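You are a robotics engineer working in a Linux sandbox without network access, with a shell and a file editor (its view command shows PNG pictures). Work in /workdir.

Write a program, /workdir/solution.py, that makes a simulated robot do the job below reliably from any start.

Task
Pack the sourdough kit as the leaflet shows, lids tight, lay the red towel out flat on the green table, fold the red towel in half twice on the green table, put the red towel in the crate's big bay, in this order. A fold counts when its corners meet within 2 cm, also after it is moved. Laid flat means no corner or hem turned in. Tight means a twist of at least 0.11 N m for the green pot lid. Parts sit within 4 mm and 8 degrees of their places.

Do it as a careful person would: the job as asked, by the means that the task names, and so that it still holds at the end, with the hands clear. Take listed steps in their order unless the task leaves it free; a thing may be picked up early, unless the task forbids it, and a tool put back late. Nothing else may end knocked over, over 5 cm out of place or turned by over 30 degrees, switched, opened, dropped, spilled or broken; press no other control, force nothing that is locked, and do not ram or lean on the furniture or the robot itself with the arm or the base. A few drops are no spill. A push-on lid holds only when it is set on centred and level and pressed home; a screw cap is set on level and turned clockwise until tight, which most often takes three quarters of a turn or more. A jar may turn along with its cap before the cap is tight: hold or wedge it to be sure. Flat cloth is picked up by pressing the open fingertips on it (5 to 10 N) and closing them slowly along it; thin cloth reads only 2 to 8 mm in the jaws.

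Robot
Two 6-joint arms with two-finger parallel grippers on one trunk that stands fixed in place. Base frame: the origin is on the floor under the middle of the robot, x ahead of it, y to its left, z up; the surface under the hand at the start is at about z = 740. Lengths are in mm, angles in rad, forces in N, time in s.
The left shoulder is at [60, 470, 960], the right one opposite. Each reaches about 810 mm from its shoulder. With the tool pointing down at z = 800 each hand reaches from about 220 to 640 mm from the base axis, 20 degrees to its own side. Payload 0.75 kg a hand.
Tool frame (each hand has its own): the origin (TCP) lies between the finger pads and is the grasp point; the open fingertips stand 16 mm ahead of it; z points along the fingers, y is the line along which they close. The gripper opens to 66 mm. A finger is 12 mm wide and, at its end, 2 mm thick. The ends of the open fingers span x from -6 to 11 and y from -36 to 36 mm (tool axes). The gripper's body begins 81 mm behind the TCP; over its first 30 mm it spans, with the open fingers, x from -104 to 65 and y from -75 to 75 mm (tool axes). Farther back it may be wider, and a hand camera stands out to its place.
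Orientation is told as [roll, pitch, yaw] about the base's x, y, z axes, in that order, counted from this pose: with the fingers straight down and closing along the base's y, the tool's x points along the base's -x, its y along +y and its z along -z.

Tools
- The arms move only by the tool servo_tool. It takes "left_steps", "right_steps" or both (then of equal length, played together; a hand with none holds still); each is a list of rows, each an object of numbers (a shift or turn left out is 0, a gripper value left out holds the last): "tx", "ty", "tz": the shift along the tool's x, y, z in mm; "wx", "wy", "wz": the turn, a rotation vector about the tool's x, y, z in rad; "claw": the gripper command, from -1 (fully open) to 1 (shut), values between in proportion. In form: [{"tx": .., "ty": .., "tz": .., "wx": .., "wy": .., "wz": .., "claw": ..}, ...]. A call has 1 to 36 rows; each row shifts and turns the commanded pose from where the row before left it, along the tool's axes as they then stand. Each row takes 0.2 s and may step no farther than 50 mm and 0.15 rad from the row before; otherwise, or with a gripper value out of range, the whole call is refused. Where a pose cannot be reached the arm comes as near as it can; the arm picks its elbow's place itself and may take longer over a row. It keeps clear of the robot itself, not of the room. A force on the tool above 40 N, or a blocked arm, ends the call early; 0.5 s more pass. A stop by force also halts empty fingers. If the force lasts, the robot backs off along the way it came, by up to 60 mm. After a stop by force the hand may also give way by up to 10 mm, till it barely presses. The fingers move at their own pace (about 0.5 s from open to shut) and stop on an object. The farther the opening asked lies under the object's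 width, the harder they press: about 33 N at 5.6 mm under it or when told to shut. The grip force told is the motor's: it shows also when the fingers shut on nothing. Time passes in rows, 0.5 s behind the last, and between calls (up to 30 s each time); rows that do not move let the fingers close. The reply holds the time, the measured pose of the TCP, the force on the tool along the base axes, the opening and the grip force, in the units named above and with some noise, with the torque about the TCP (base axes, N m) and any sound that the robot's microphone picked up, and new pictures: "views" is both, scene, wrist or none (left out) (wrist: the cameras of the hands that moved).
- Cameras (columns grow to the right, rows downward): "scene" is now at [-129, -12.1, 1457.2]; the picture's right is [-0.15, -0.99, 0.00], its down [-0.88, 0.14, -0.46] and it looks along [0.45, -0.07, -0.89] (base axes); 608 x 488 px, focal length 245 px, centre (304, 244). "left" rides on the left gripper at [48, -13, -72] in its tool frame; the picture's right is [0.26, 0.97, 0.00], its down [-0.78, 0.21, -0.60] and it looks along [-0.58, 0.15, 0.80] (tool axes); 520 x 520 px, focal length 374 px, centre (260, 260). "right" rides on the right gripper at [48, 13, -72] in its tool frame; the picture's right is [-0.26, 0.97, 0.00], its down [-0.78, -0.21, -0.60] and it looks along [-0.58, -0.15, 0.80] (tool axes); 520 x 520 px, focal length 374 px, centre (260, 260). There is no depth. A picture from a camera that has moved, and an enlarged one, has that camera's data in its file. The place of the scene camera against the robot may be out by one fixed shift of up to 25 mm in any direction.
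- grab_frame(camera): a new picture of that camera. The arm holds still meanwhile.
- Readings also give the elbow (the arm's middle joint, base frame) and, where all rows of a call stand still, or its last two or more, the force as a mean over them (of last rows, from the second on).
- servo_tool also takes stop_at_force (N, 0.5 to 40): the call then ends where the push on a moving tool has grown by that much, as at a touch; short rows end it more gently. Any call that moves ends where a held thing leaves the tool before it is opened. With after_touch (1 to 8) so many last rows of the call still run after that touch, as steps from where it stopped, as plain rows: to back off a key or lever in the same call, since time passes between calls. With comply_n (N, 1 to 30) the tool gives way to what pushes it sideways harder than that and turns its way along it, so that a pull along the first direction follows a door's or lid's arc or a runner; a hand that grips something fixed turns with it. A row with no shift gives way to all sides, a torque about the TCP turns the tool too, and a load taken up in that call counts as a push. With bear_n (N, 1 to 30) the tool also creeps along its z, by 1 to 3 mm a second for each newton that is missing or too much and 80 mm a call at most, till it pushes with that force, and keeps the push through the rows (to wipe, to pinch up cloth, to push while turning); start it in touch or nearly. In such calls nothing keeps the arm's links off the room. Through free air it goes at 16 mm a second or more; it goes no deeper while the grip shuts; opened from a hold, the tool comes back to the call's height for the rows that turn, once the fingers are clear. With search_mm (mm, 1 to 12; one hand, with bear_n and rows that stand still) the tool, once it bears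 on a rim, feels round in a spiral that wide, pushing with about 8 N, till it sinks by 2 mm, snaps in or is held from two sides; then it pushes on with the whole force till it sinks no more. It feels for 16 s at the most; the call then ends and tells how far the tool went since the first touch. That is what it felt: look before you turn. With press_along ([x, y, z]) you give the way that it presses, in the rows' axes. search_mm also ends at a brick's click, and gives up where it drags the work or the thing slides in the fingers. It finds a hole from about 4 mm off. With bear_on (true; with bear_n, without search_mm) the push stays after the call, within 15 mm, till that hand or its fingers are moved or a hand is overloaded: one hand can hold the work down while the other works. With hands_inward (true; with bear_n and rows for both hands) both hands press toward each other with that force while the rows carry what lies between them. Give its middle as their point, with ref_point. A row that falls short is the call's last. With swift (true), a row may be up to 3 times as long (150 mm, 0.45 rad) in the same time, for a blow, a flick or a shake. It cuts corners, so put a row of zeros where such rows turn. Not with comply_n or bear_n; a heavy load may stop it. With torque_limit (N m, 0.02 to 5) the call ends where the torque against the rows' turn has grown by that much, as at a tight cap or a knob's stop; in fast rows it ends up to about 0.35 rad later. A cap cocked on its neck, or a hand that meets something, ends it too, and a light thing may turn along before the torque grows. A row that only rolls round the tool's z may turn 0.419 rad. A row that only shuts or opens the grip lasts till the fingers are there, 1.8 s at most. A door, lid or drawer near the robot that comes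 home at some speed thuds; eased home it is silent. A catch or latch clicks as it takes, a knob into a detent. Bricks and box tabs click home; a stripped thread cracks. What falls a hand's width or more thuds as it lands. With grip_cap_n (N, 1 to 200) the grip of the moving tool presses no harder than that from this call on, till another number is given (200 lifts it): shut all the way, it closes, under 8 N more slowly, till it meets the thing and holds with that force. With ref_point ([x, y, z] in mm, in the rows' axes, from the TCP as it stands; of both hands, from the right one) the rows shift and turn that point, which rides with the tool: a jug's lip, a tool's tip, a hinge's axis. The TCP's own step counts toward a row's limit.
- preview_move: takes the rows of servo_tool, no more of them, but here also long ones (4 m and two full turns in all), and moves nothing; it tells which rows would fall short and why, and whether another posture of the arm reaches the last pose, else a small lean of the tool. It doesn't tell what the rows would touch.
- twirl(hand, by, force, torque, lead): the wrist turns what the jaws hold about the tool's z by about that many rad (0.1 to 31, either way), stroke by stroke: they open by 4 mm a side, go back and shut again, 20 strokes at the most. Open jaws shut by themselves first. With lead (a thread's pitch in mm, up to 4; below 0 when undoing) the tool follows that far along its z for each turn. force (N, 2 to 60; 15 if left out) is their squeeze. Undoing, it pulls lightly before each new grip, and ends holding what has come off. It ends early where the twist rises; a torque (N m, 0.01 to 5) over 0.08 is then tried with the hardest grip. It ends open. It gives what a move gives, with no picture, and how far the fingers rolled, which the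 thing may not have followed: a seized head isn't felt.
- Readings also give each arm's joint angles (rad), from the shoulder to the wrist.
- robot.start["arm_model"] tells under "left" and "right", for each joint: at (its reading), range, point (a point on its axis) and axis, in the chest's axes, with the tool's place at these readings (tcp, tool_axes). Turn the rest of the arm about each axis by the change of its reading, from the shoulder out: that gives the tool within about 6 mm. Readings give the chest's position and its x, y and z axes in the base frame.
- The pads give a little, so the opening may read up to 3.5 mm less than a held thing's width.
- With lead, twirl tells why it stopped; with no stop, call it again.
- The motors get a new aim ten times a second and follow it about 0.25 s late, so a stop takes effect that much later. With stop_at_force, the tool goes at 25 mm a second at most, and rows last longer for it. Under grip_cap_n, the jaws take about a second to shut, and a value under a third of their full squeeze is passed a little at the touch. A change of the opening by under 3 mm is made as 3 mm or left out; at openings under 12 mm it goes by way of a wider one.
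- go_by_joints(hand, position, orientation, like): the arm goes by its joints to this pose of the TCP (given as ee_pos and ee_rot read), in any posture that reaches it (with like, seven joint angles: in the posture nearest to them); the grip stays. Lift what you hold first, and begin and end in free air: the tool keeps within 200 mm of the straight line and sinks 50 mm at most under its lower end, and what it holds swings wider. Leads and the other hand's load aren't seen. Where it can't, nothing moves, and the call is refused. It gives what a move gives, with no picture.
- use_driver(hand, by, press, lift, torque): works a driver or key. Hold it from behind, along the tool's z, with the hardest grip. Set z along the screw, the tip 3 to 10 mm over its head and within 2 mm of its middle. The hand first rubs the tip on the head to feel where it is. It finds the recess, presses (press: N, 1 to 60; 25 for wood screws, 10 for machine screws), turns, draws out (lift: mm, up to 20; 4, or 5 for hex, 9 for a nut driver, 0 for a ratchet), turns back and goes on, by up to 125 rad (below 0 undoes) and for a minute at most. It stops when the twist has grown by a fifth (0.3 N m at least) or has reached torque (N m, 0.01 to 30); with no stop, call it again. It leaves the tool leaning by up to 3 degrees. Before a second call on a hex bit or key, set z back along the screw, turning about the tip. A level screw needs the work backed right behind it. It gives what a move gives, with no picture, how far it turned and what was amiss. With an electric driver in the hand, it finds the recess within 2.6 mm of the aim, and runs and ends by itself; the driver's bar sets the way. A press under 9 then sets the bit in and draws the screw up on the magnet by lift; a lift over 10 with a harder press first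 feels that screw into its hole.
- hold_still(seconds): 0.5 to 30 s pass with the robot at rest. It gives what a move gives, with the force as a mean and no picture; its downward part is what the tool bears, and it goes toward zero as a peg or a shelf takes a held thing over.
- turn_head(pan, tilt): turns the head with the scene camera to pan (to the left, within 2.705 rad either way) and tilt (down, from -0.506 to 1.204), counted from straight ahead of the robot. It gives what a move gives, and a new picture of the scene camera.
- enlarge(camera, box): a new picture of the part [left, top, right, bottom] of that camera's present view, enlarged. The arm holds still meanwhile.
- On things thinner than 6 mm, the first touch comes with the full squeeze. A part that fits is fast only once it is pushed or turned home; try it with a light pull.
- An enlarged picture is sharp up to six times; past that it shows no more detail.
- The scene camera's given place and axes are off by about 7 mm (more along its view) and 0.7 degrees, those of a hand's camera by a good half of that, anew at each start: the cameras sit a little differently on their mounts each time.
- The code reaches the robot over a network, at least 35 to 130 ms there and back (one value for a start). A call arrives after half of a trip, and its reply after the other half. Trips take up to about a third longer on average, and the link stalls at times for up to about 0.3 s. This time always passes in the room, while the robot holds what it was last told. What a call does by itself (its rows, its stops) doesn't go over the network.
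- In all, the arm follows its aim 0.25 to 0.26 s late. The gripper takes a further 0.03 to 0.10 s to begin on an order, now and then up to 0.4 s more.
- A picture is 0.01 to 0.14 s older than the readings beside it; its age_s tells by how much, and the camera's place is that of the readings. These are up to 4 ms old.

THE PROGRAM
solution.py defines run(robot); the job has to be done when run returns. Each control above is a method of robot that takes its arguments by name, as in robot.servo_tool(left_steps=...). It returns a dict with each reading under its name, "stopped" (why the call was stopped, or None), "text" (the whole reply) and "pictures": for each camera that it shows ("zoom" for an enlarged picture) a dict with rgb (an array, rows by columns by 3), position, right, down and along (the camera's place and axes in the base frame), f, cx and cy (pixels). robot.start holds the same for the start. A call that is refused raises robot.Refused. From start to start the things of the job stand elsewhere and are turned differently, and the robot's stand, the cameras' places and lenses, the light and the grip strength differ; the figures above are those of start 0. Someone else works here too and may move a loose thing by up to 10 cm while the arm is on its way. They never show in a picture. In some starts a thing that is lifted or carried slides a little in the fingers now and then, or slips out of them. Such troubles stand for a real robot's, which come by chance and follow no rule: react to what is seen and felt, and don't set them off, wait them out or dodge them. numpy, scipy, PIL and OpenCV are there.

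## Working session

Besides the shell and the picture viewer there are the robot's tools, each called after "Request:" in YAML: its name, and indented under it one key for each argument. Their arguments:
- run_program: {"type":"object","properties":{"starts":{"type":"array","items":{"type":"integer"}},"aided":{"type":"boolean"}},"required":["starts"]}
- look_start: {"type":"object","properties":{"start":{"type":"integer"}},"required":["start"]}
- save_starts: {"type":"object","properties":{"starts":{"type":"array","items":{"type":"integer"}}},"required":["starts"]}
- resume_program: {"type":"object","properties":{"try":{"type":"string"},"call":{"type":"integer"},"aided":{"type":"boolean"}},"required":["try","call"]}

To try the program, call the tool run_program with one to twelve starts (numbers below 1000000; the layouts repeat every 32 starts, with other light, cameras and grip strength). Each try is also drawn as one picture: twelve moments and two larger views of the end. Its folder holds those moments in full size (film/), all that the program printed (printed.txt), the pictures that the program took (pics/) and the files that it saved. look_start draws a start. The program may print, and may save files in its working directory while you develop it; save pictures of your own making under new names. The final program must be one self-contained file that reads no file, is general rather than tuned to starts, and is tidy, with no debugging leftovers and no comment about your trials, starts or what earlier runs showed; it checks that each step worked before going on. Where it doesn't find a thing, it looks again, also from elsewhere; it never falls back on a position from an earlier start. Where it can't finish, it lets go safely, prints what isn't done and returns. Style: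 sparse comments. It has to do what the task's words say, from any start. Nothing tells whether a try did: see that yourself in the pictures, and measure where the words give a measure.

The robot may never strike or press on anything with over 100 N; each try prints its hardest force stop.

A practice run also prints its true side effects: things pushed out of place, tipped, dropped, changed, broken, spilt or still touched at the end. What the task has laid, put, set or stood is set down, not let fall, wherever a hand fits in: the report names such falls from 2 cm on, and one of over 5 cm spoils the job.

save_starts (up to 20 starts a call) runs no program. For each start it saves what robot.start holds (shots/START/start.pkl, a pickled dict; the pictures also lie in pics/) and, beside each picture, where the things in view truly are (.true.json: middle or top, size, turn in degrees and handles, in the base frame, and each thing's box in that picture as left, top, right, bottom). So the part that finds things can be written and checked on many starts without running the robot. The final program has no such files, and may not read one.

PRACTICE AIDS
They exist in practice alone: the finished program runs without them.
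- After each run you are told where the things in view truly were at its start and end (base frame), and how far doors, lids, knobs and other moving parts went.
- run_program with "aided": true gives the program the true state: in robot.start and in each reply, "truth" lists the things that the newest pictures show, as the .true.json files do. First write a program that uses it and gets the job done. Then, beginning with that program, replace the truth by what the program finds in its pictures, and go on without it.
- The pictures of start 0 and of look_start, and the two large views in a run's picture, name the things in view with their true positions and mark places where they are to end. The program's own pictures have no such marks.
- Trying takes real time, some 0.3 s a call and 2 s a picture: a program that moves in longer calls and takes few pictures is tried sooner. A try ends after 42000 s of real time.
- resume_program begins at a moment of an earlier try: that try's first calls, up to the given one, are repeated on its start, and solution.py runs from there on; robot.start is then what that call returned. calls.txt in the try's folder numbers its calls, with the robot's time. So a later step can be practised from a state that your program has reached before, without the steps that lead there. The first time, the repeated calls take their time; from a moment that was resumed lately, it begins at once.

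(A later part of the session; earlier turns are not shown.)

```bash
cd /workdir && cat src/70_towel.py src/90_run.py src/40_rig.py
```

```text
# ---------------------------------------------------------------- seeing the towel

LONG, SHORT = 393.0, 353.0
STRIPES = 34.0  # their distance from the long hems
NEAR, FAR = 1, -1
Tip = collections.namedtuple('Tip', 'point out angle hem')


def quadrangle(points):
    """The near right, far right, far left and near left corner, from a line fitted to each side."""
    box = np.c_[cv2.boxPoints(cv2.minAreaRect(np.float32(points[:, :2]))), points[:4, 2]]
    box = box[np.argsort([bearing(corner - box.mean(0)) for corner in box])]
    lines = []
    for a, b in zip(np.roll(box, 1, 0), box):
        along, inward = unit(b - a), np.cross(Z, unit(b - a))
        s, depth = (points - a) @ along, (points - a) @ inward
        near = (np.abs(s / norm(b - a) - 0.5) < 0.38) & (depth < 0.4 * depth.max())
        slope, offset = stats.siegelslopes(depth[near], s[near]) if near.sum() > 20 else (0, 0)
        normal = inward - slope * along
        lines.append(np.r_[normal[:2], -offset - normal @ a])
    meets = np.cross(lines, np.roll(lines, -1, 0))
    return np.c_[meets[:, :2] / meets[:, 2:], box[:, 2]]


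class Outline:
    """The towel's outline in a scene picture, cast on the plane at z, and its pointed places."""

    def __init__(self, view, z=TABLE + 2):
        self.red = red = morph(view.tint('red') > 0.5, cv2.MORPH_OPEN, 1)
        pale = (view.tint('table') < 0.3) & (view.rgb[..., 1] > 0.9 * np.median(view.rgb[..., 1]))
        self.view, self.stripes = view, np.float32(pale & ~red & morph(red, cv2.MORPH_CLOSE, 14))
        patches = blobs(morph(red | (self.stripes > 0), cv2.MORPH_CLOSE, 4), 3000)
        if not patches:
            raise Trouble('the towel is not in view')
        pixels = max(cv2.findContours(np.uint8(patches[0]), cv2.RETR_EXTERNAL, cv2.CHAIN_APPROX_NONE)[0], key=len)
        points = ndimage.gaussian_filter1d(view.onto(pixels[:, 0], z), 1.5, axis=0, mode='wrap')
        run = np.r_[0, np.cumsum(norm(np.diff(points, axis=0), axis=1))]
        self.points = np.stack([np.interp(np.arange(0, run[-1], 2.0), run, column) for column in points.T], 1)
        self.area = cv2.contourArea(np.float32(self.points[:, :2])) / (LONG * SHORT)
        self.corners = quadrangle(self.points)
        self.sides = norm(self.corners - np.roll(self.corners, 1, 0), axis=1)  # near, right, far, left
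        before, after = (unit(np.roll(self.points, 18 * way, 0) - np.roll(self.points, 3 * way, 0)) for way in (1, -1))
        angles = np.arctan2(np.cross(after, before)[:, 2], (before * after).sum(1)) % (2 * np.pi)
        bulge = self.points - ndimage.gaussian_filter1d(self.points, 8, axis=0, mode='wrap')
        height = norm(bulge, axis=1) * (angles < 140 * DEG)
        peaks = (height > 2) & (height == ndimage.maximum_filter1d(height, 25, mode='wrap'))
        self.tips = [self.tip(k, -unit(before[k] + after[k]), angles[k]) for k in np.flatnonzero(peaks)]
        show_outline(view, self)  #DBG

    def tip(self, k, out, angle):
        """The stripes run beside the long hem, so they end in the other edge of a true corner."""
        inside = np.roll(self.points, -k, 0) - 9 * out
        before, after = (sample(self.stripes, self.view.project(inside[way * np.arange(4, 23)])).mean() for way in (-1, 1))
        is_corner = abs(before - after) > 0.15 and 60 * DEG < angle < 125 * DEG
        hem = spin(np.sign(before - after) * 135 * DEG * Z) @ out if is_corner else None
        return Tip(self.points[k] + 1.5 * out, out, angle, hem)

    def extreme(self, way):
        """The tip that sticks out farthest that way."""
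        point = self.points[(self.points @ way).argmax()]
        close = self.points[norm(self.points - point, axis=1) < 45]
        return min([tip for tip in self.tips if norm(tip.point - point) < 25]
                   + [Tip(point, unit(point - close.mean(0)), np.pi, None)], key=lambda tip: tip.angle)

    def trailing(self, arm):
        return self.extreme(unit([-1, 0.45 * arm.sign, 0]))

    def ends(self, edge):
        """The left and the right tip of the near or the far edge."""
        return [self.extreme(unit([-edge, side, 0])) for side in (1, -1)]

    def middles(self):
        """The places on the near, right, far and left side that lie halfway between the very tips of the corners."""
        before, after = (unit(self.corners - np.roll(self.corners, way, 0)) for way in (1, -1))
        tips = np.array([self.points[far > far.max() - 3].mean(0) for far in unit(before + after) @ self.points.T])
        halfway = (tips + np.roll(tips, 1, 0)) / 2
        edge = self.points[cKDTree(self.points).query(halfway, 21)[1]].mean(1)
        return edge + ((halfway - edge) * before).sum(1, keepdims=True) * before

    def has_moved(self, view):
        return (morph(view.tint('red') > 0.5, cv2.MORPH_OPEN, 2) & ~morph(self.red, cv2.MORPH_DILATE, 6)).sum() > 800

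    def stripe_depths(self, left, right):
        """How far the stripes lie behind the edge between the two points, at places along it; 0 where none show."""
        edge = self.points[cKDTree(self.points).query(np.linspace(left, right, 16)[1:-1])[1]]
        depths = np.arange(0, 80, 2.0)
        marks = sample(self.stripes, self.view.project(edge[:, None] + depths[:, None] * np.cross(unit(left - right), Z)))
        return (marks.sum(1) > 3) * (marks @ depths) / (marks.sum(1) + 1e-6)

    def hem(self, edge):
        """The length of that edge, and the depths of the stripes behind it."""
        left, right = (tip.point for tip in self.ends(edge)[::edge])
        return norm(left - right), self.stripe_depths(left, right)

    def lies_open(self):
        """Whether it is spread with a long hem toward the robot, turned in or not."""
        length, depths = self.hem(NEAR)
        return self.area > 0.55 and length > 0.7 * LONG and (depths > 0).mean() > 0.7

    def is_whole(self, edge):
        """Whether that edge is a long hem with both its corners."""
        length, depths = self.hem(edge)
        return (abs(length - LONG) < 18 and (np.abs(depths - STRIPES) < 9).mean() > 0.75
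                and all(tip.angle < 120 * DEG for tip in self.ends(edge)))

    def flaw(self):
        """How far it strays from a four-sided shape."""
        sides = np.vstack([np.linspace(a, b, 30) for a, b in zip(np.roll(self.corners, 1, 0), self.corners)])
        return cKDTree(self.points).query(sides)[0].max()

    def measures(self, width, depth, tolerance):
        return np.abs(self.sides - (width, depth, width, depth)).max() < tolerance

    def is_flat(self):
        return self.measures(LONG, SHORT, 16) and self.flaw() < 15 and self.is_whole(NEAR) and self.is_whole(FAR)
# ---------------------------------------------------------------- the job

PATIENCE = 1500.0  # seconds after which the towel is not begun again


def put_towel_away(scene, packer, folder):
    """Begins again with laying the towel out whenever a later step comes out wrong."""
    with contextlib.suppress(Trouble):
        packer.set_rest_aside()
        folder.hands.level()
    deadline = scene.rig.reply['time_s'] + PATIENCE
    for tries_left in reversed(range(5)):
        try:
            packer.push_crate_aside()
            checkpoint(scene, 'aside')  #DBG
            folder.flatten(deadline)
            checkpoint(scene, 'flat')  #DBG
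            folder.fold_lengthwise()
            checkpoint(scene, 'fold1')  #DBG
            folder.fold_across()
            checkpoint(scene, 'fold2')  #DBG
            scene.survey()
            packer.fetch_crate()
            checkpoint(scene, 'fetched')  #DBG
            return folder.stow()
        except Trouble:
            log('TOWEL TROUBLE', _sys.exc_info()[1])  #DBG
            folder.hands.let_go(scene.rig.arms)
            scene.survey()
            if not tries_left:
                raise


def run(robot):
    rig = Rig(robot)
    scene = Scene(rig)
    packer, folder = Packer(rig, scene), Folder(rig, scene)
    undone = 'the kit is not packed, and the towel is not folded and put away'
    try:
        scene.survey()
        gauge(scene)  #DBG
        scene.calibrate()
        packer.pack()
        checkpoint(scene, 'packed')  #DBG
        undone = 'the towel is not folded and put away'
        put_towel_away(scene, packer, folder)
        print('Done: the kit is packed, and the folded towel lies in the bay.')
    except Trouble as trouble:
        print(f'Not done: {undone} ({trouble}).')
    try:
        packer.let_go()
        packer.put_rest_back()
    except Trouble as trouble:
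        print(f'Not done: tidying up ({trouble}).')
# ---------------------------------------------------------------- the robot

OPEN = 66.0
TIP = np.array([3.4, 0, 15.7])
PAD = np.array([2.6, 0, 11.7])
FIXED = spread(0, 0, 0, 0, 0, 0)
STIFFNESS = np.array([345, 345, 345, 200, 200, 200]) * 1000.0
ROW_KEYS = ('tx', 'ty', 'tz', 'wx', 'wy', 'wz')


class Arm:
    """One arm. Poses are true ones: the errors of its readings are learnt from its camera."""

    def __init__(self, rig, side):
        self.rig, self.side = rig, side
        self.shoulder = np.array(rig.reply['arm_model'][side]['point'][1]) + np.round(rig.reply['chest position'])
        self.sign = np.sign(self.shoulder[1])
        self.errors = np.zeros(18)  # joint zeros, twist of the base, twist of the tool
        self.doubt = np.diag(np.r_[(DEG * np.array([1, .3, .4, 2.5, 2, 2.5])) ** 2,
                                   np.diag(spread(15, 15, 2, .15, .15, .1)), np.diag(spread(.8, .7, .5, .25, .3, .1))])
        self.mount = inverse(self.reading) @ camera_pose(rig.reply['pictures'][side])
        self.slack = np.zeros(6)
        self.command = pose(self.compensated(self.angles)[:3, 3], downward(0))
        self.bias = np.zeros(6)
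        self.aim = self.load = self.hold = None

    @property
    def reading(self):
        R = Rotation.from_euler('xyz', self.rig.reply[self.side + '_ee_rot']).as_matrix()
        return pose(self.rig.reply[self.side + '_ee_pos'], R @ downward(0))

    @property
    def angles(self):
        return backward(self.shoulder, self.reading)

    @property
    def width(self):
        return self.rig.reply[self.side + '_grip_width']

    @property
    def tool(self):
        return self.true(self.angles, self.errors)

    @property
    def tip(self):
        return carry(self.tool, TIP)

    def frames(self, errors):
        return nudged(pose(self.shoulder), errors[6:12]), nudged(pose(), errors[12:])

    def true(self, q, errors):
        base, tool = self.frames(errors)
        return base @ forward(0 * Z, q + errors[:6])[0] @ tool

    def joints(self, T):
        base, tool = self.frames(self.errors)
        return backward(0 * Z, inverse(base) @ T @ inverse(tool)) - self.errors[:6]

    def strain(self, T):
        """0 where the arm reaches the pose with ease, 1 at its limits."""
        w = wrist(T) - self.shoulder - self.errors[6:9]
        if norm(w) > REACH:
            return (norm(w) - REACH) / 40 + 1
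        q = self.joints(T)
        return max(0, (norm(w) - REACH) / 40 + 1, (220 - norm(w[:2])) / 70, (0.55 - q[4]) / 0.33, (q[4] - 1.9) / 0.25,
                   (abs(q[5]) - 2.5) / 0.45, (abs(q[3]) - 2.4) / 0.5, (q[1] - 1.1) / 0.11)

    def radial(self, point):
        return bearing(point[:2] - self.shoulder[:2])

    def compensated(self, q):
        """The command under which the joints come to rest at q, given their sag and friction."""
        load = weight_moments(q)
        friction = np.array([4.0, 3.6 + 1.15 * abs(load[1]), 7.0, 2.2, 1.8, 5.0])
        return forward(self.shoulder, q + (friction * self.slack - 2.9 * load) / 1000)[0]

    def path(self, goal, speed=210.0, start=None, least=1):
        start = self.tool if start is None else start
        qa, qb = self.joints(start), self.joints(goal)
        a, b = start[:3, 3], goal[:3, 3]
        halfway = self.true((qa + qb) / 2, self.errors)
        turn = norm(gap(start, halfway)[3:]) + norm(gap(halfway, goal)[3:])
        count = int(np.ceil(max(norm(b - a) / (0.2 * speed), turn / 0.11, np.abs(qb - qa).max() / 0.2, least)))
        strides = np.ones(count) if count < 2 else np.r_[0.5, np.ones(count - 1), 0.6, 0.2]
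        return [pose(a + s * (b - a), self.true(qa + s * (qb - qa), self.errors)[:3, :3])
                for s in np.cumsum(strides) / strides.sum()]

    def row(self, command):
        step = gap(pose(), inverse(self.command) @ command)
        step /= max(1, norm(step[:3]) / 49.5, norm(step[3:]) / 0.149)
        self.command = self.command @ nudged(pose(), step)
        return dict(zip(ROW_KEYS, map(float, step)))

    def rows(self, path):
        rows, last = [], self.angles
        for T in path:
            q = self.joints(T)
            self.slack = np.clip(self.slack + (q - last) / 0.004, -1, 1)
            rows.append(self.row(nudged(self.compensated(q), self.bias)))
            last = q
        return rows

    def resync(self):
        self.command, self.bias = self.reading, np.zeros(6)

    def go(self, *goals, **options):
        return self.rig.go(*[{self: goal} for goal in goals], **options)

    def miss(self, goal, point=TIP):
        return carry(self.tool, point) - carry(goal, point)

    def nudge(self, by, point=TIP):
        """A small shift of a point of the tool. The wrist, whose joints stick least, makes most of it."""
        centre = wrist(self.command)
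        lever = carry(self.command, point) - centre
        turn = 0.7 * np.cross(lever, by * (1, 1, 0)) / (lever @ lever)
        command = pose(centre + by - np.cross(turn, lever), spin(turn) @ self.command[:3, :3]) @ pose(LINKS[4])
        self.act([self.row(command)])

    def lower(self, goal, point=TIP, stride=3.0, push=6.0, gate=np.inf):
        """Sinks to the goal in short steered steps, or till the command is ahead by push; returns the height left.

        Above the height gate only friction holds it up, and just there it sinks slowly unless it is well centred."""
        lag, behind, miss = 0.0, 0.0, self.miss(goal, point)
        while miss[2] > 0.7 and lag <= push and behind < 24:
            slow = gate < miss[2] < gate + 6 and norm(miss[:2]) > 1.0
            down = 1.2 if slow else min(stride, miss[2] + 0.5)
            self.nudge(np.r_[-0.6 * np.clip(miss[:2], -4, 4), -down], point)
            height, miss = miss[2], self.miss(goal, point)
            short = down - (height - miss[2])
            lag, behind = max(0.85 * lag + short, 0) * (miss[2] < gate), behind + short
            log('     lower', miss, '%.1f %.1f' % (lag, behind))  #DBG
        return miss[2]

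    def pressing(self, force, start):
        """The command, past the pose start, under which the joints push straight down."""
        q = self.joints(start)
        return self.true(q - force * forward(0 * Z, q)[1][2] / STIFFNESS, self.errors)

    def press(self, force, start):
        return self.rig.follow({self: self.path(self.pressing(force, start), 80, self.aim)}, touching=True)

    def roll(self, angle, step=0.14, **options):
        """Turns the last joint alone."""
        count = int(np.ceil(abs(angle) / step))
        self.command = self.command @ pose(R=spin(angle * Z))
        return self.act([{'wz': float(angle / count)}] * count, **options)

    def grip(self, opening, steps=1, **options):
        claws = 1 - 2 * np.linspace(self.width, opening, steps + 1)[1:] / OPEN
        return self.act([{'claw': float(np.clip(claw, -1, 1))} for claw in claws], **options)

    def check_load(self):
        if self.load and self.width < max(self.load.girth(self.hold) - 12, 0.8):
            part, self.load = self.load, None
            part.T = None
            raise Trouble(f'the {part.name} slipped out of the fingers')

    def act(self, rows, **options):
        reply = self.rig.call('servo_tool', **{self.side + '_steps': rows}, **options)
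        if 'bear_n' in options or reply['stopped']:
            self.resync()
        return reply

    def picture(self):
        """What the hand's camera sees, placed in the tool frame."""
        shot = self.rig.call('grab_frame', camera=self.side)['pictures'][self.side]
        return View(shot['rgb'], self.mount, shot['f'], (shot['cx'], shot['cy']))

    def find_mount(self, views):
        """Places the camera by the outline of the open fingers, against the brightest of all the backgrounds."""
        view = View(np.max([view.rgb for view in views], 0), self.mount, views[0].f, views[0].centre + 0.5)
        fingers = Fingers(self.width)
        slide(view, fingers, [pose()], np.array(list(itertools.product(range(-12, 13), repeat=3))))
        view.T, fingers.T = inverse(fingers.T) @ view.T, pose()
        align(view, {fingers: FIXED}, (), spread(5, 4, 5, .3, .3, .3), (4, 3, 2, 2), self.mount, any_edge=True)
        log('  mount', self.side, '%.2f' % align(view, {fingers: FIXED}, reaches=(2,), any_edge=True)[0][fingers], tw(gap(self.mount, view.T)))  #DBG
        self.mount = view.T

    def correct_roll(self, angle):
        """The fingers are rolled by that much more about the tool's x than was thought; the camera is not."""
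        self.errors[15] += angle
        self.mount = pose(R=spin(-angle * X)) @ self.mount

    def camera_model(self):
        """The camera's pose, and how it changes with the errors."""
        q = self.angles
        T = self.true(q, self.errors) @ self.mount
        return T, np.array([gap(T, self.true(q, self.errors + 1e-5 * e) @ self.mount) for e in np.eye(18)]).T * 1e5


class Rig:
    """The robot: both arms and the scene camera."""

    def __init__(self, robot):
        self.robot, self.reply = robot, robot.start
        self.left, self.right = Arm(self, 'left'), Arm(self, 'right')
        self.arms = self.left, self.right
        self.head, self.sounds = None, ''

    def call(self, name, **arguments):
        try:
            reply = getattr(self.robot, name)(**arguments)
        except self.robot.Refused as refusal:
            for arm in self.arms:
                arm.resync()
            raise Trouble(f'a call was refused: {refusal}') from None
        record(name, arguments, reply)  #DBG
        self.sounds += str(reply.get('heard', ''))
        if 'left_ee_pos' in reply:
            self.reply = reply
        return reply

    def play(self, rows, **options):
        """Plays the arms' rows together; tells whether they ran to their end."""
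        reply = self.call('servo_tool', **{arm.side + '_steps': rows[arm] for arm in rows}, **options)
        if reply['stopped'] or any('out of reach' in key for key in reply):
            for arm in rows:
                arm.resync()
            return False
        return True

    def follow(self, paths, rest=0, touching=False, **options):
        count = max(map(len, paths.values())) + rest
        for arm, path in paths.items():
            arm.aim = path[-1]
        rows = {arm: arm.rows(path + path[-1:] * (count - len(path))) for arm, path in paths.items()}
        if not all(self.play({arm: rows[arm][at:at + 36] for arm in paths}, **options) for at in range(0, count, 36)):
            return False
        if not touching:
            for arm in paths:
                arm.bias = gap(arm.compensated(arm.angles), arm.command)
        return True

    def go(self, *legs, speed=210.0, **options):
        """Moves the arms in step through the legs, each of which gives a pose for every arm that moves."""
        paths = {arm: [arm.tool] for arm in legs[0]}
        for leg in legs:
            count = max(len(arm.path(goal, speed, paths[arm][-1])) for arm, goal in leg.items())
            for arm, goal in leg.items():
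                paths[arm] += arm.path(goal, speed, paths[arm][-1], max(count - 2, 1))
        return self.follow({arm: path[1:] for arm, path in paths.items()}, **options)

    def park(self, arms=None):
        paths = {}
        for arm in arms or self.arms:
            goal = pose([290, arm.sign * 620, 1000], downward(0))
            if norm(gap(arm.tool, goal)[:3]) > 40:
                raised = shifted(arm.tool, max(900 - arm.tool[2, 3], 0) * Z)
                paths[arm] = arm.path(raised) + arm.path(goal, start=raised)
        if paths:
            self.follow(paths)

    def face(self, pan, tilt):
        self.call('turn_head', pan=pan, tilt=tilt)
        self.call('hold_still', seconds=0.5)
        shot = self.call('grab_frame', camera='scene')['pictures']['scene']
        self.head = View(shot['rgb'], camera_pose(shot), shot['f'], (shot['cx'], shot['cy']))

    def overview(self, points, f):
        """An enlarged scene picture of focal length f, tiled so as to cover the points."""
        size = self.head.size
        pixels = np.clip(self.head.project(points), 0, size)
        tile = size * self.head.f / f
        counts = np.minimum(np.ceil(np.ptp(pixels, axis=0) / tile - 0.02), size // tile).astype(int)
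        corner = np.clip((pixels.min(0) + pixels.max(0) - counts * tile) / 2, 0, size - counts * tile)
        shots = [[self.call('enlarge', camera='scene', box=np.r_[corner + tile * (i, j), corner + tile * (i + 1, j + 1)]
                            .tolist())['pictures']['zoom'] for i in range(counts[0])] for j in range(counts[1])]
        shot = shots[0][0]
        return View(np.vstack([np.hstack([shot['rgb'] for shot in row]) for row in shots]),
                    self.head.T, shot['f'], (shot['cx'], shot['cy']))
```

```bash
cd /workdir && cat src/10_geom.py src/30_kin.py src/55_plan.py; cat dev/dbg.py dev/ident.py dev/x11.py | cut -c1-220
```

```text
"""Packs the sourdough kit, lays out and folds the red towel and puts it in the crate's bay."""
import collections
import contextlib
import itertools

import cv2
import numpy as np
from scipy import ndimage, stats
from scipy.spatial import cKDTree
from scipy.spatial.transform import Rotation

TABLE = 740.0
DEG = np.pi / 180
X, Y, Z = np.eye(3)
norm = np.linalg.norm


class Trouble(Exception):
    """A step did not work."""


# ---------------------------------------------------------------- geometry

def first(option):
    return option[0]


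def spin(vector):
    return cv2.Rodrigues(np.asarray(vector, float))[0]


def pose(p=(0, 0, 0), R=np.eye(3)):
    T = np.eye(4)
    T[:3, :3], T[:3, 3] = R, p
    return T


def standing(xy, yaw=0.0, z=TABLE):
    return pose([xy[0], xy[1], z], spin(yaw * Z))


def inverse(T):
    return pose(-T[:3, :3].T @ T[:3, 3], T[:3, :3].T)


def carry(T, points):
    return np.asarray(points, float) @ T[:3, :3].T + T[:3, 3]


def shifted(T, by):
    return pose(T[:3, 3] + by, T[:3, :3])


def nudged(T, twist):
    return pose(T[:3, 3] + twist[:3], spin(twist[3:]) @ T[:3, :3])


def gap(A, B):
    return np.r_[B[:3, 3] - A[:3, 3], Rotation.from_matrix(B[:3, :3] @ A[:3, :3].T).as_rotvec()]


def unit(v):
    v = np.asarray(v, float)
    return v / (norm(v, axis=-1, keepdims=True) + 1e-12)


def wrap(angle):
    return (angle + np.pi) % (2 * np.pi) - np.pi


def bearing(v):
    return np.arctan2(v[1], v[0])


def heading(angle):
    return np.array([np.cos(angle), np.sin(angle), 0.0])


def tilt(T):
    return np.arccos(np.clip(T[2, 2], -1, 1))


def settled(T, place):
    """The pose at that place, turned about its z as nearly like T as can be."""
    return place @ pose(R=spin(bearing(T[:3, 0] @ place[:3, :3]) * Z))


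def spread(*sigmas):
    """Covariance of a twist from three deviations in mm and three in degrees."""
    return np.diag((np.array(sigmas, float) * [1, 1, 1, DEG, DEG, DEG] + 1e-5) ** 2)


def downward(yaw, lean=0.0):
    """Tool axes with the fingers pointing down, leaning toward the bearing yaw."""
    return spin(yaw * Z) @ spin((np.pi - lean) * Y)
# ---------------------------------------------------------------- arm geometry

UPPER = np.array([59.4, 0, 300.0])
LINKS = (0 * Z, UPPER, 300 * Z, 0 * Z, 199.7 * Z, 0 * Z)
AXES = (Z, Y, Y, Z, Y, Z)
REACH = 602.0


def forward(shoulder, q):
    """The tool pose and its Jacobian."""
    p, R, joints = shoulder, np.eye(3), []
    for axis, link, angle in zip(AXES, LINKS, q):
        joints.append((p, R @ axis))
        R = R @ spin(axis * angle)
        p = p + R @ link
    return pose(p, R), np.array([np.r_[np.cross(axis, p - at), axis] for at, axis in joints]).T


def wrist(T):
    return carry(T, -LINKS[4])


def backward(shoulder, T):
    w = wrist(T) - shoulder
    a, b = norm(UPPER), norm(LINKS[2])
    d = min(norm(w), a + b - 0.01)
    rise = np.arccos((a * a + d * d - b * b) / (2 * a * d))
    bend = np.arccos((d * d - a * a - b * b) / (2 * a * b))
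    crook = np.arctan2(UPPER[0], UPPER[2])
    q = [bearing(w), np.arctan2(norm(w[:2]), w[2]) - rise - crook, bend + crook]
    R = (spin(q[0] * Z) @ spin((q[1] + q[2]) * Y)).T @ T[:3, :3]
    return np.array(q + [bearing(R[:, 2]), np.arccos(np.clip(R[2, 2], -1, 1)), np.arctan2(R[2, 1], -R[2, 0])])


def weight_moments(q):
    """Roughly what each joint bears of the arm's weight, in N m."""
    T, J = forward(0 * Z, q)
    hand = J[2] + np.cross(J[3:].T, -110 * T[:3, 2])[:, 2]
    upper, fore = (spin(q[1] * Y) @ UPPER)[0], 300 * np.sin(q[1] + q[2])
    return (-7 * hand + [0, 12 * upper + 4 * fore, 4 * fore, 0, 0, 0]) / 1000
# ---------------------------------------------------------------- keeping clear

PLATE = 200, 833  # front edge and top of the plate that bears the arms
BODY = np.array([[x, y, -81.0] for x in np.linspace(-104, 65, 13) for y in np.linspace(-75, 75, 11)
                 if abs(x) < 50 or abs(y) < 40]
                + [[65, y, z] for z in np.linspace(-72, -150, 6) for y in np.linspace(-45, 45, 7)])


def hand_points(opening):
    fingers = [[x, side * (opening / 2 + y), TIP[2] - d] for d in range(0, 97, 8) for side in (-1, 1)
               for x in np.linspace(-3 - .353 * d, 10 + .196 * d, 3 + d // 30) for y in (.095 * d, 2 + .445 * d)]
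    return np.vstack([fingers, BODY])


def reaching(arm, point, R, least=0, toward=None, ease=0.6):
    """The pose with the fingertips at the point and the axes R leant outward by as nearly least degrees as will do."""
    axis, options = np.cross(heading(arm.radial(point) if toward is None else toward), Z), []
    for lean in sorted(range(0, 85, 2), key=lambda lean: abs(lean - least)):
        T = pose(point, spin(lean * DEG * axis) @ R) @ pose(-TIP)
        options.append((arm.strain(T), T))
        if options[-1][0] < ease:
            break
    return min(options, key=first)[1]


def slanted(T, point):
    """The pose leant a little more about that point of the tool."""
    return pose(carry(T, point), spin(9 * DEG * unit(np.cross(T[:3, 2], Z))) @ T[:3, :3]) @ pose(-point)


class Relief:
    """How high things stand on the table, widened by margins of -1 to 4 cells; the first leaves out the soft towel."""

    def __init__(self, scene, *without):
        hard = TABLE + scene.leaflet
        hard[GRID[..., 0] < PLATE[0]] = PLATE[1]
        for thing in scene.known:
            if thing not in without:
                for corners in thing.corners():
                    corners = carry(thing.T, corners)
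                    hard = np.maximum(hard, footprint(corners) * np.float32(corners[:, 2].max()))
        self.rig, self.heights = scene.rig, hard if 'towel' in without else np.maximum(hard, TABLE + scene.towel)
        self.maps = np.array([cv2.erode(hard, disk(1))] + [cv2.dilate(self.heights, disk(margin)) for margin in range(5)])

    def depths(self, points):
        """How deep the points reach into the relief, for each margin."""
        i, j = cells(points).T
        return (self.maps[:, i, j] - points[:, 2]).max(1)

    def cost(self, arm, T, points, rise=80):
        """How awkward and how tight the pose is; about 40 at the limit of what can be done."""
        strain = max(arm.strain(T), arm.strain(shifted(T, rise * Z)))
        if strain > 1:
            return np.inf
        depths, q = self.depths(carry(T, points)), arm.joints(T)
        return (np.inf if depths[0] > 0 else
                np.clip(depths[1:], 0, 8) @ (6, 2, 1, .5, .3) + 40 * strain ** 3 + 2 * abs(q[3]) + 1.5 * q[5] ** 2)

    def best_pose(self, arm, part, place, hold, play):
        """The cost and the tool pose of the best way to have the part, held so, at that place, with play for the fingers."""
        points, best = hand_points(min(part.girth(hold) + play, OPEN)), (np.inf, None)
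        for turn in range(part.turns):
            T = place @ pose(R=spin(2 * np.pi * turn / part.turns * Z)) @ inverse(hold)
            if abs(T[2, 1]) < 0.15:
                cramped = 0 if part.is_round else 100 * max(arm.strain(slanted(T, TIP)) - 0.85, 0)
                best = min(best, (self.cost(arm, T, points) + cramped, T), key=first)
        return best

    def route(self, arm, goal):
        """Up, across over everything and down to the goal."""
        points, path = hand_points(arm.width), [arm.tool]
        if arm.load:
            points = np.vstack([points] + [carry(arm.hold, corners) for corners in arm.load.corners()])
        top = max(T[2, 3] + self.depths(carry(T, points))[-1] for T in path + arm.path(goal, 60)) + 15
        if not arm.load and norm(arm.miss(goal)[:2]) > 40:
            top = max(top, TABLE + 95)
        for T in [shifted(T, (top - T[2, 3]) * Z) for T in (arm.tool, goal) if T[2, 3] < top] + [goal]:
            path += arm.path(T, start=path[-1])
        return path[1:]

    def travel(self, goals, rest=2):
        for _ in range(3):
            self.rig.follow({arm: self.route(arm, goal) for arm, goal in goals.items()}, rest)
            for arm in goals:
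                arm.check_load()
            if all(norm(arm.miss(goal)) < 12 for arm, goal in goals.items()):
                return
        raise Trouble('an arm is held up')
def draw(view, things, others=(), scale=1):
    I = cv2.resize(np.uint8(view.rgb[..., ::-1] * (0.6 + 0.4 * view.clear[..., None])), None, fx=scale, fy=scale, interpolation=cv2.INTER_CUBIC)
    for t in things:
        if t.T is None: continue
        P, u, n = trace(view, t, others)
        if len(P) < 2: continue
        o, s = probe(view, t.tint, u, n, 2)
        for a, oo, ss in zip(u, o, s):
            cv2.circle(I, tuple(int(x) for x in ((a + .5) * scale - .5) * 16), 14, (255, 255, 0) if ss > .3 and abs(oo) < 1.5 else (0, 0, 255), -1, cv2.LINE_AA, 4)
    return I


import sys as _sys, pickle as _pickle, time as _time, os as _os
np.set_printoptions(precision=1, suppress=True, linewidth=220)
DBG = {'n': 0, 'truth': {}, 't': 0, 'out': None, 'log': None, 'offline': False, 't0': _time.time()}
TRUE_NAMES = {'crate': 'sourdough kit crate', 'green pot': 'starter pot', 'yellow pot': 'flour pot', 'purple pot': 'seed pot', 'blue pot': 'salt pot', 'brush': 'round flour brush',
              'scraper': 'small bowl scraper', 'green lid': 'green pot lid', 'yellow lid': 'yellow pot lid', 'purple lid': 'purple pot lid', 'blue lid': 'blue pot lid'}
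def tw(g): return g * [1, 1, 1, 1 / DEG, 1 / DEG, 1 / DEG]
def log(*a):
    if DBG['offline']: return print(*a)
    if DBG['out'] is None: DBG['out'] = open('out.txt', 'w', buffering=1)
    print(f"{DBG['n']} {DBG['t']:.0f}s", *a, file=DBG['out'])
def record(name, k, r):
    DBG['n'] += 1; DBG['t'] = r.get('time_s', DBG['t'])
    for t in r.get('truth') or []: DBG['truth'][t['name']] = t
    if DBG['offline']: return
    if DBG['log'] is None: DBG['log'] = open('log.pkl', 'wb')
    _pickle.dump((name, k, {a: b for a, b in r.items() if a != 'pictures'}, _time.time() - DBG['t0']), DBG['log']); DBG['log'].flush()
    odd = {a: b for a, b in r.items() if not a.startswith(('left_', 'right_', 'chest', 'head')) and 'joints allow' not in a and 'times; it has' not in a and a != 'taken' and not a.startswith(('stops so', 'stopped in')) a
    if odd: log('  !', name, odd)
def show(tag, view, things=(), others=()):
    if not DBG['offline']: cv2.imwrite(f"d{DBG['n']:04d}_{tag}.jpg", draw(view, things, others))
def truth(thing, raw=False):
    t = DBG['truth'].get(TRUE_NAMES.get(thing.name, thing.name))
    if raw: return log('  RAW', t)
    if t and thing.T is not None:
        log('  TRUE', thing.name, t['centre'], 'tilt', t['tilt'], 'yaw', t['yaw'], 'est-true', thing.middle - t['centre'] - DBG.get('gauge', 0), 'tilt %.1f' % (tilt(thing.T) / DEG), 'yaw %.1f' % (bearing(thing.T[:3, 0]) 
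def gauge(scene):
    t = DBG['truth'].get('green table')
    if t: DBG['gauge'] = scene.table.foot - t['top']; log('gauge', DBG['gauge'])
def seated(packer, part):
    t = DBG['truth'].get(TRUE_NAMES.get(part.name, part.name)); c = DBG['truth'].get('sourdough kit crate')
    if t and c:
        C = standing(c['centre'], bearing(packer.scene.crate.T[:3, 0]))
        log('  SEAT', part.name, np.array(t['centre']) - carry(C @ part.seat, part.height / 2 * Z), 'tilt', t['tilt'], 'yaw', t['yaw'], 'z', t['foot_top_z'], 'crate', c['centre'][:2], c['yaw'], 'F', packer.rig.reply['rig
def snap(rig, tag, cams=()):
    if DBG['offline']: return
    u = rig.head.project(np.array([470, 60, 830.]))
    rgb = rig.call('enlarge', camera='scene', box=[u[0] - 115, u[1] - 92, u[0] + 115, u[1] + 92])['pictures']['zoom']['rgb']
    cv2.imwrite(f"s{DBG['n']:04d}_{tag}.jpg", np.asarray(rgb)[..., ::-1])
    cloth(tag)
    for c in cams:
        cv2.imwrite(f"s{DBG['n']:04d}_{tag}_{c}.jpg", np.asarray(rig.call('grab_frame', camera=c)['pictures'][c]['rgb'])[..., ::-1])
def cloth(tag=''):
    t = DBG['truth'].get('red towel')
    if t: log('  CLOTH', tag, np.int32(t['own_corners']).tolist(), t['lies_open'], t['top_z'], {k: v for k, v in t.items() if k not in ('name', 'centre', 'corners', 'own_corners', 'lies_open', 'top_z', 'box')})
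def show_outline(view, o):
    if DBG['offline']: return
    I = np.uint8(view.rgb[..., ::-1]).copy()
    for p in view.project(o.points[::3]): cv2.circle(I, tuple(map(int, p)), 1, (255, 255, 0), -1)
    for t in o.tips:
        a, b = view.project(np.array([t.point, t.point + 25 * t.out]))
        cv2.line(I, tuple(map(int, a)), tuple(map(int, b)), (0, 255, 255), 2); cv2.putText(I, '%.0f' % (t.angle / DEG), tuple(map(int, b)), 0, .7, (0, 255, 255), 2)
        if t.hem is not None: cv2.line(I, tuple(map(int, a)), tuple(map(int, view.project(t.point + 45 * t.hem))), (255, 0, 0), 3)
    I = cv2.copyMakeBorder(I, 0, 0, 0, max(660 - I.shape[1], 0), 0)
    x = int(np.clip(view.project(o.points).mean(0)[0] - 330, 0, I.shape[1] - 660))
    cv2.imwrite(f"s{DBG['n']:04d}_look.jpg", I[:, x:x + 660])
    log('  look', 'area %.3f flaw %.1f' % (o.area, o.flaw()), o.sides, np.int32(o.corners[:, :2]).tolist(), [(np.int32(t.point[:2]).tolist(), int(t.angle / DEG)) for t in o.tips]); cloth()
    _pickle.dump((cv2.imencode('.png', np.uint8(view.rgb + .5))[1], view.T, view.f, view.centre + .5, DBG['truth'].get('red towel'), DBG.get('gauge')), open(f"v{DBG['n']:04d}.pkl", 'wb'))
def checkpoint(scene, tag, **more):
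    rig = scene.rig
    st = dict(arms=[{k: v for k, v in vars(a).items() if k not in ('rig', 'load')} for a in rig.arms], head=(rig.head.T, rig.head.f, rig.head.centre + .5, rig.head.size),
              things={t.name: t.T for t in [scene.table, scene.crate, scene.rest] + scene.parts}, packed=[t.name for t in scene.packed], towel=scene.towel, leaflet=scene.leaflet, more=more, gauge=DBG.get('gauge', 0))
    _pickle.dump(st, open(f"ck_{DBG['n']:04d}_{tag}.pkl", 'wb')); log('CHECKPOINT', tag)
def restore(robot):
    import base64, zlib
    S = _pickle.loads(zlib.decompress(base64.b64decode(STATE)))
    now = robot.hold_still(seconds=0.5)['time_s']; st = S[min(S, key=lambda t: abs(t + 0.7 - now))]; log('RESUME', st['more']['name'], now)
    rig = Rig.__new__(Rig); rig.robot, rig.reply, rig.sounds = robot, robot.start, ''
    rig.arms = rig.left, rig.right = Arm.__new__(Arm), Arm.__new__(Arm)
    for a, d in zip(rig.arms, st['arms']): vars(a).update(d, rig=rig, load=None)
    T, f, c, size = st['head']; rig.head = View(np.zeros((size[1], size[0], 3)), T, f, c)
    rig.call('hold_still', seconds=0.5)
    s = Scene(rig)
    for t in [s.table, s.crate, s.rest] + s.parts: t.T = st['things'][t.name]
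    s.packed = [t for t in s.parts if t.name in st['packed']]; s.towel, s.leaflet = st['towel'], st['leaflet']; DBG['gauge'] = st['gauge']
    return rig, s, st['more']
STARTS = {0: [276, 86, 1070, 399, -216, 1014, -129, -12, 1457, 2449], 1: [464, 369, 983, 349, -44, 1018, -120, 9, 1465, 2760], 2: [364, 205, 1012, 328, -131, 1007, -124, -3, 1461, 2277], 3: [286, 40, 1076, 364, -279, 100
def identify(s):
    v = list(s['left_ee_pos']) + list(s['right_ee_pos']) + list(s['pictures']['scene']['position']) + [10 * s['pictures']['scene']['f']]
    return min(STARTS, key=lambda i: norm(np.subtract(STARTS[i], v)))
class Cap(BaseException): pass
_record = record
def record(*a):
    _record(*a)
    if _time.time() - DBG['t0'] > DBG.get('cap', 1e9): raise Cap
import traceback as _tb
def attempt(step):
    try: step(); return True
    except Exception: log('EXCEPTION', _tb.format_exc())
_take = Packer.take
def take(self, arm, part, hold):
    ok = _take(self, arm, part, hold)
    where, lean, side = DBG.get('drops', {}).get(part.name, (None,) * 3)
    if ok and where and side in ('', arm.side):
        del DBG['drops'][part.name]; s = self.scene
        at = {'table': arm.tip * (1, 1, 0) + TABLE * Z, 'free': next(self.free_spots(Relief(s, part), 60), pose(arm.tip * (1, 1, 0) + TABLE * Z))[:3, 3], 'towel': GRID[s.towel > 0].mean(0) + 30 * Z, 'bay': carry(s.crate.
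        T = reaching(arm, at + 95 * Z, downward(arm.radial(at)), min(180 - tilt(hold) / DEG + lean, 60))
        Relief(s, part).travel({arm: T})
        log('DROP', part.name, where, 'tilt %.0f' % (tilt(arm.tool @ arm.hold) / DEG))
        arm.grip(OPEN); arm.go(shifted(arm.tool, 30 * Z)); arm.grip(0); arm.check_load()
    return ok
Packer.take = take
def run(robot):
    _pickle.dump(robot.start, open('start.pkl', 'wb'))
    rig = Rig(robot); s = Scene(rig); p, f = Packer(rig, s), Folder(rig, s)
    DBG.update(cap=165 * 60); real = lambda: _time.time() - DBG['t0']
    try:
        s.survey(); gauge(s); s.calibrate()
        if not attempt(p.pack): attempt(p.let_go); s.parts = list(s.packed)
        log('PACKED', len(s.packed), 'real %.0f' % real()); checkpoint(s, 'packed')
        for k in range(3):
            log('TOWEL', attempt(lambda: put_towel_away(s, p, f)), 'real %.0f' % real())
            s.survey(); cloth('END')
            for part in s.parts: seated(p, part)
            if real() > DBG['cap'] - 3600: break
        attempt(p.let_go); attempt(p.put_rest_back)
    except Cap: log('CAP')
```

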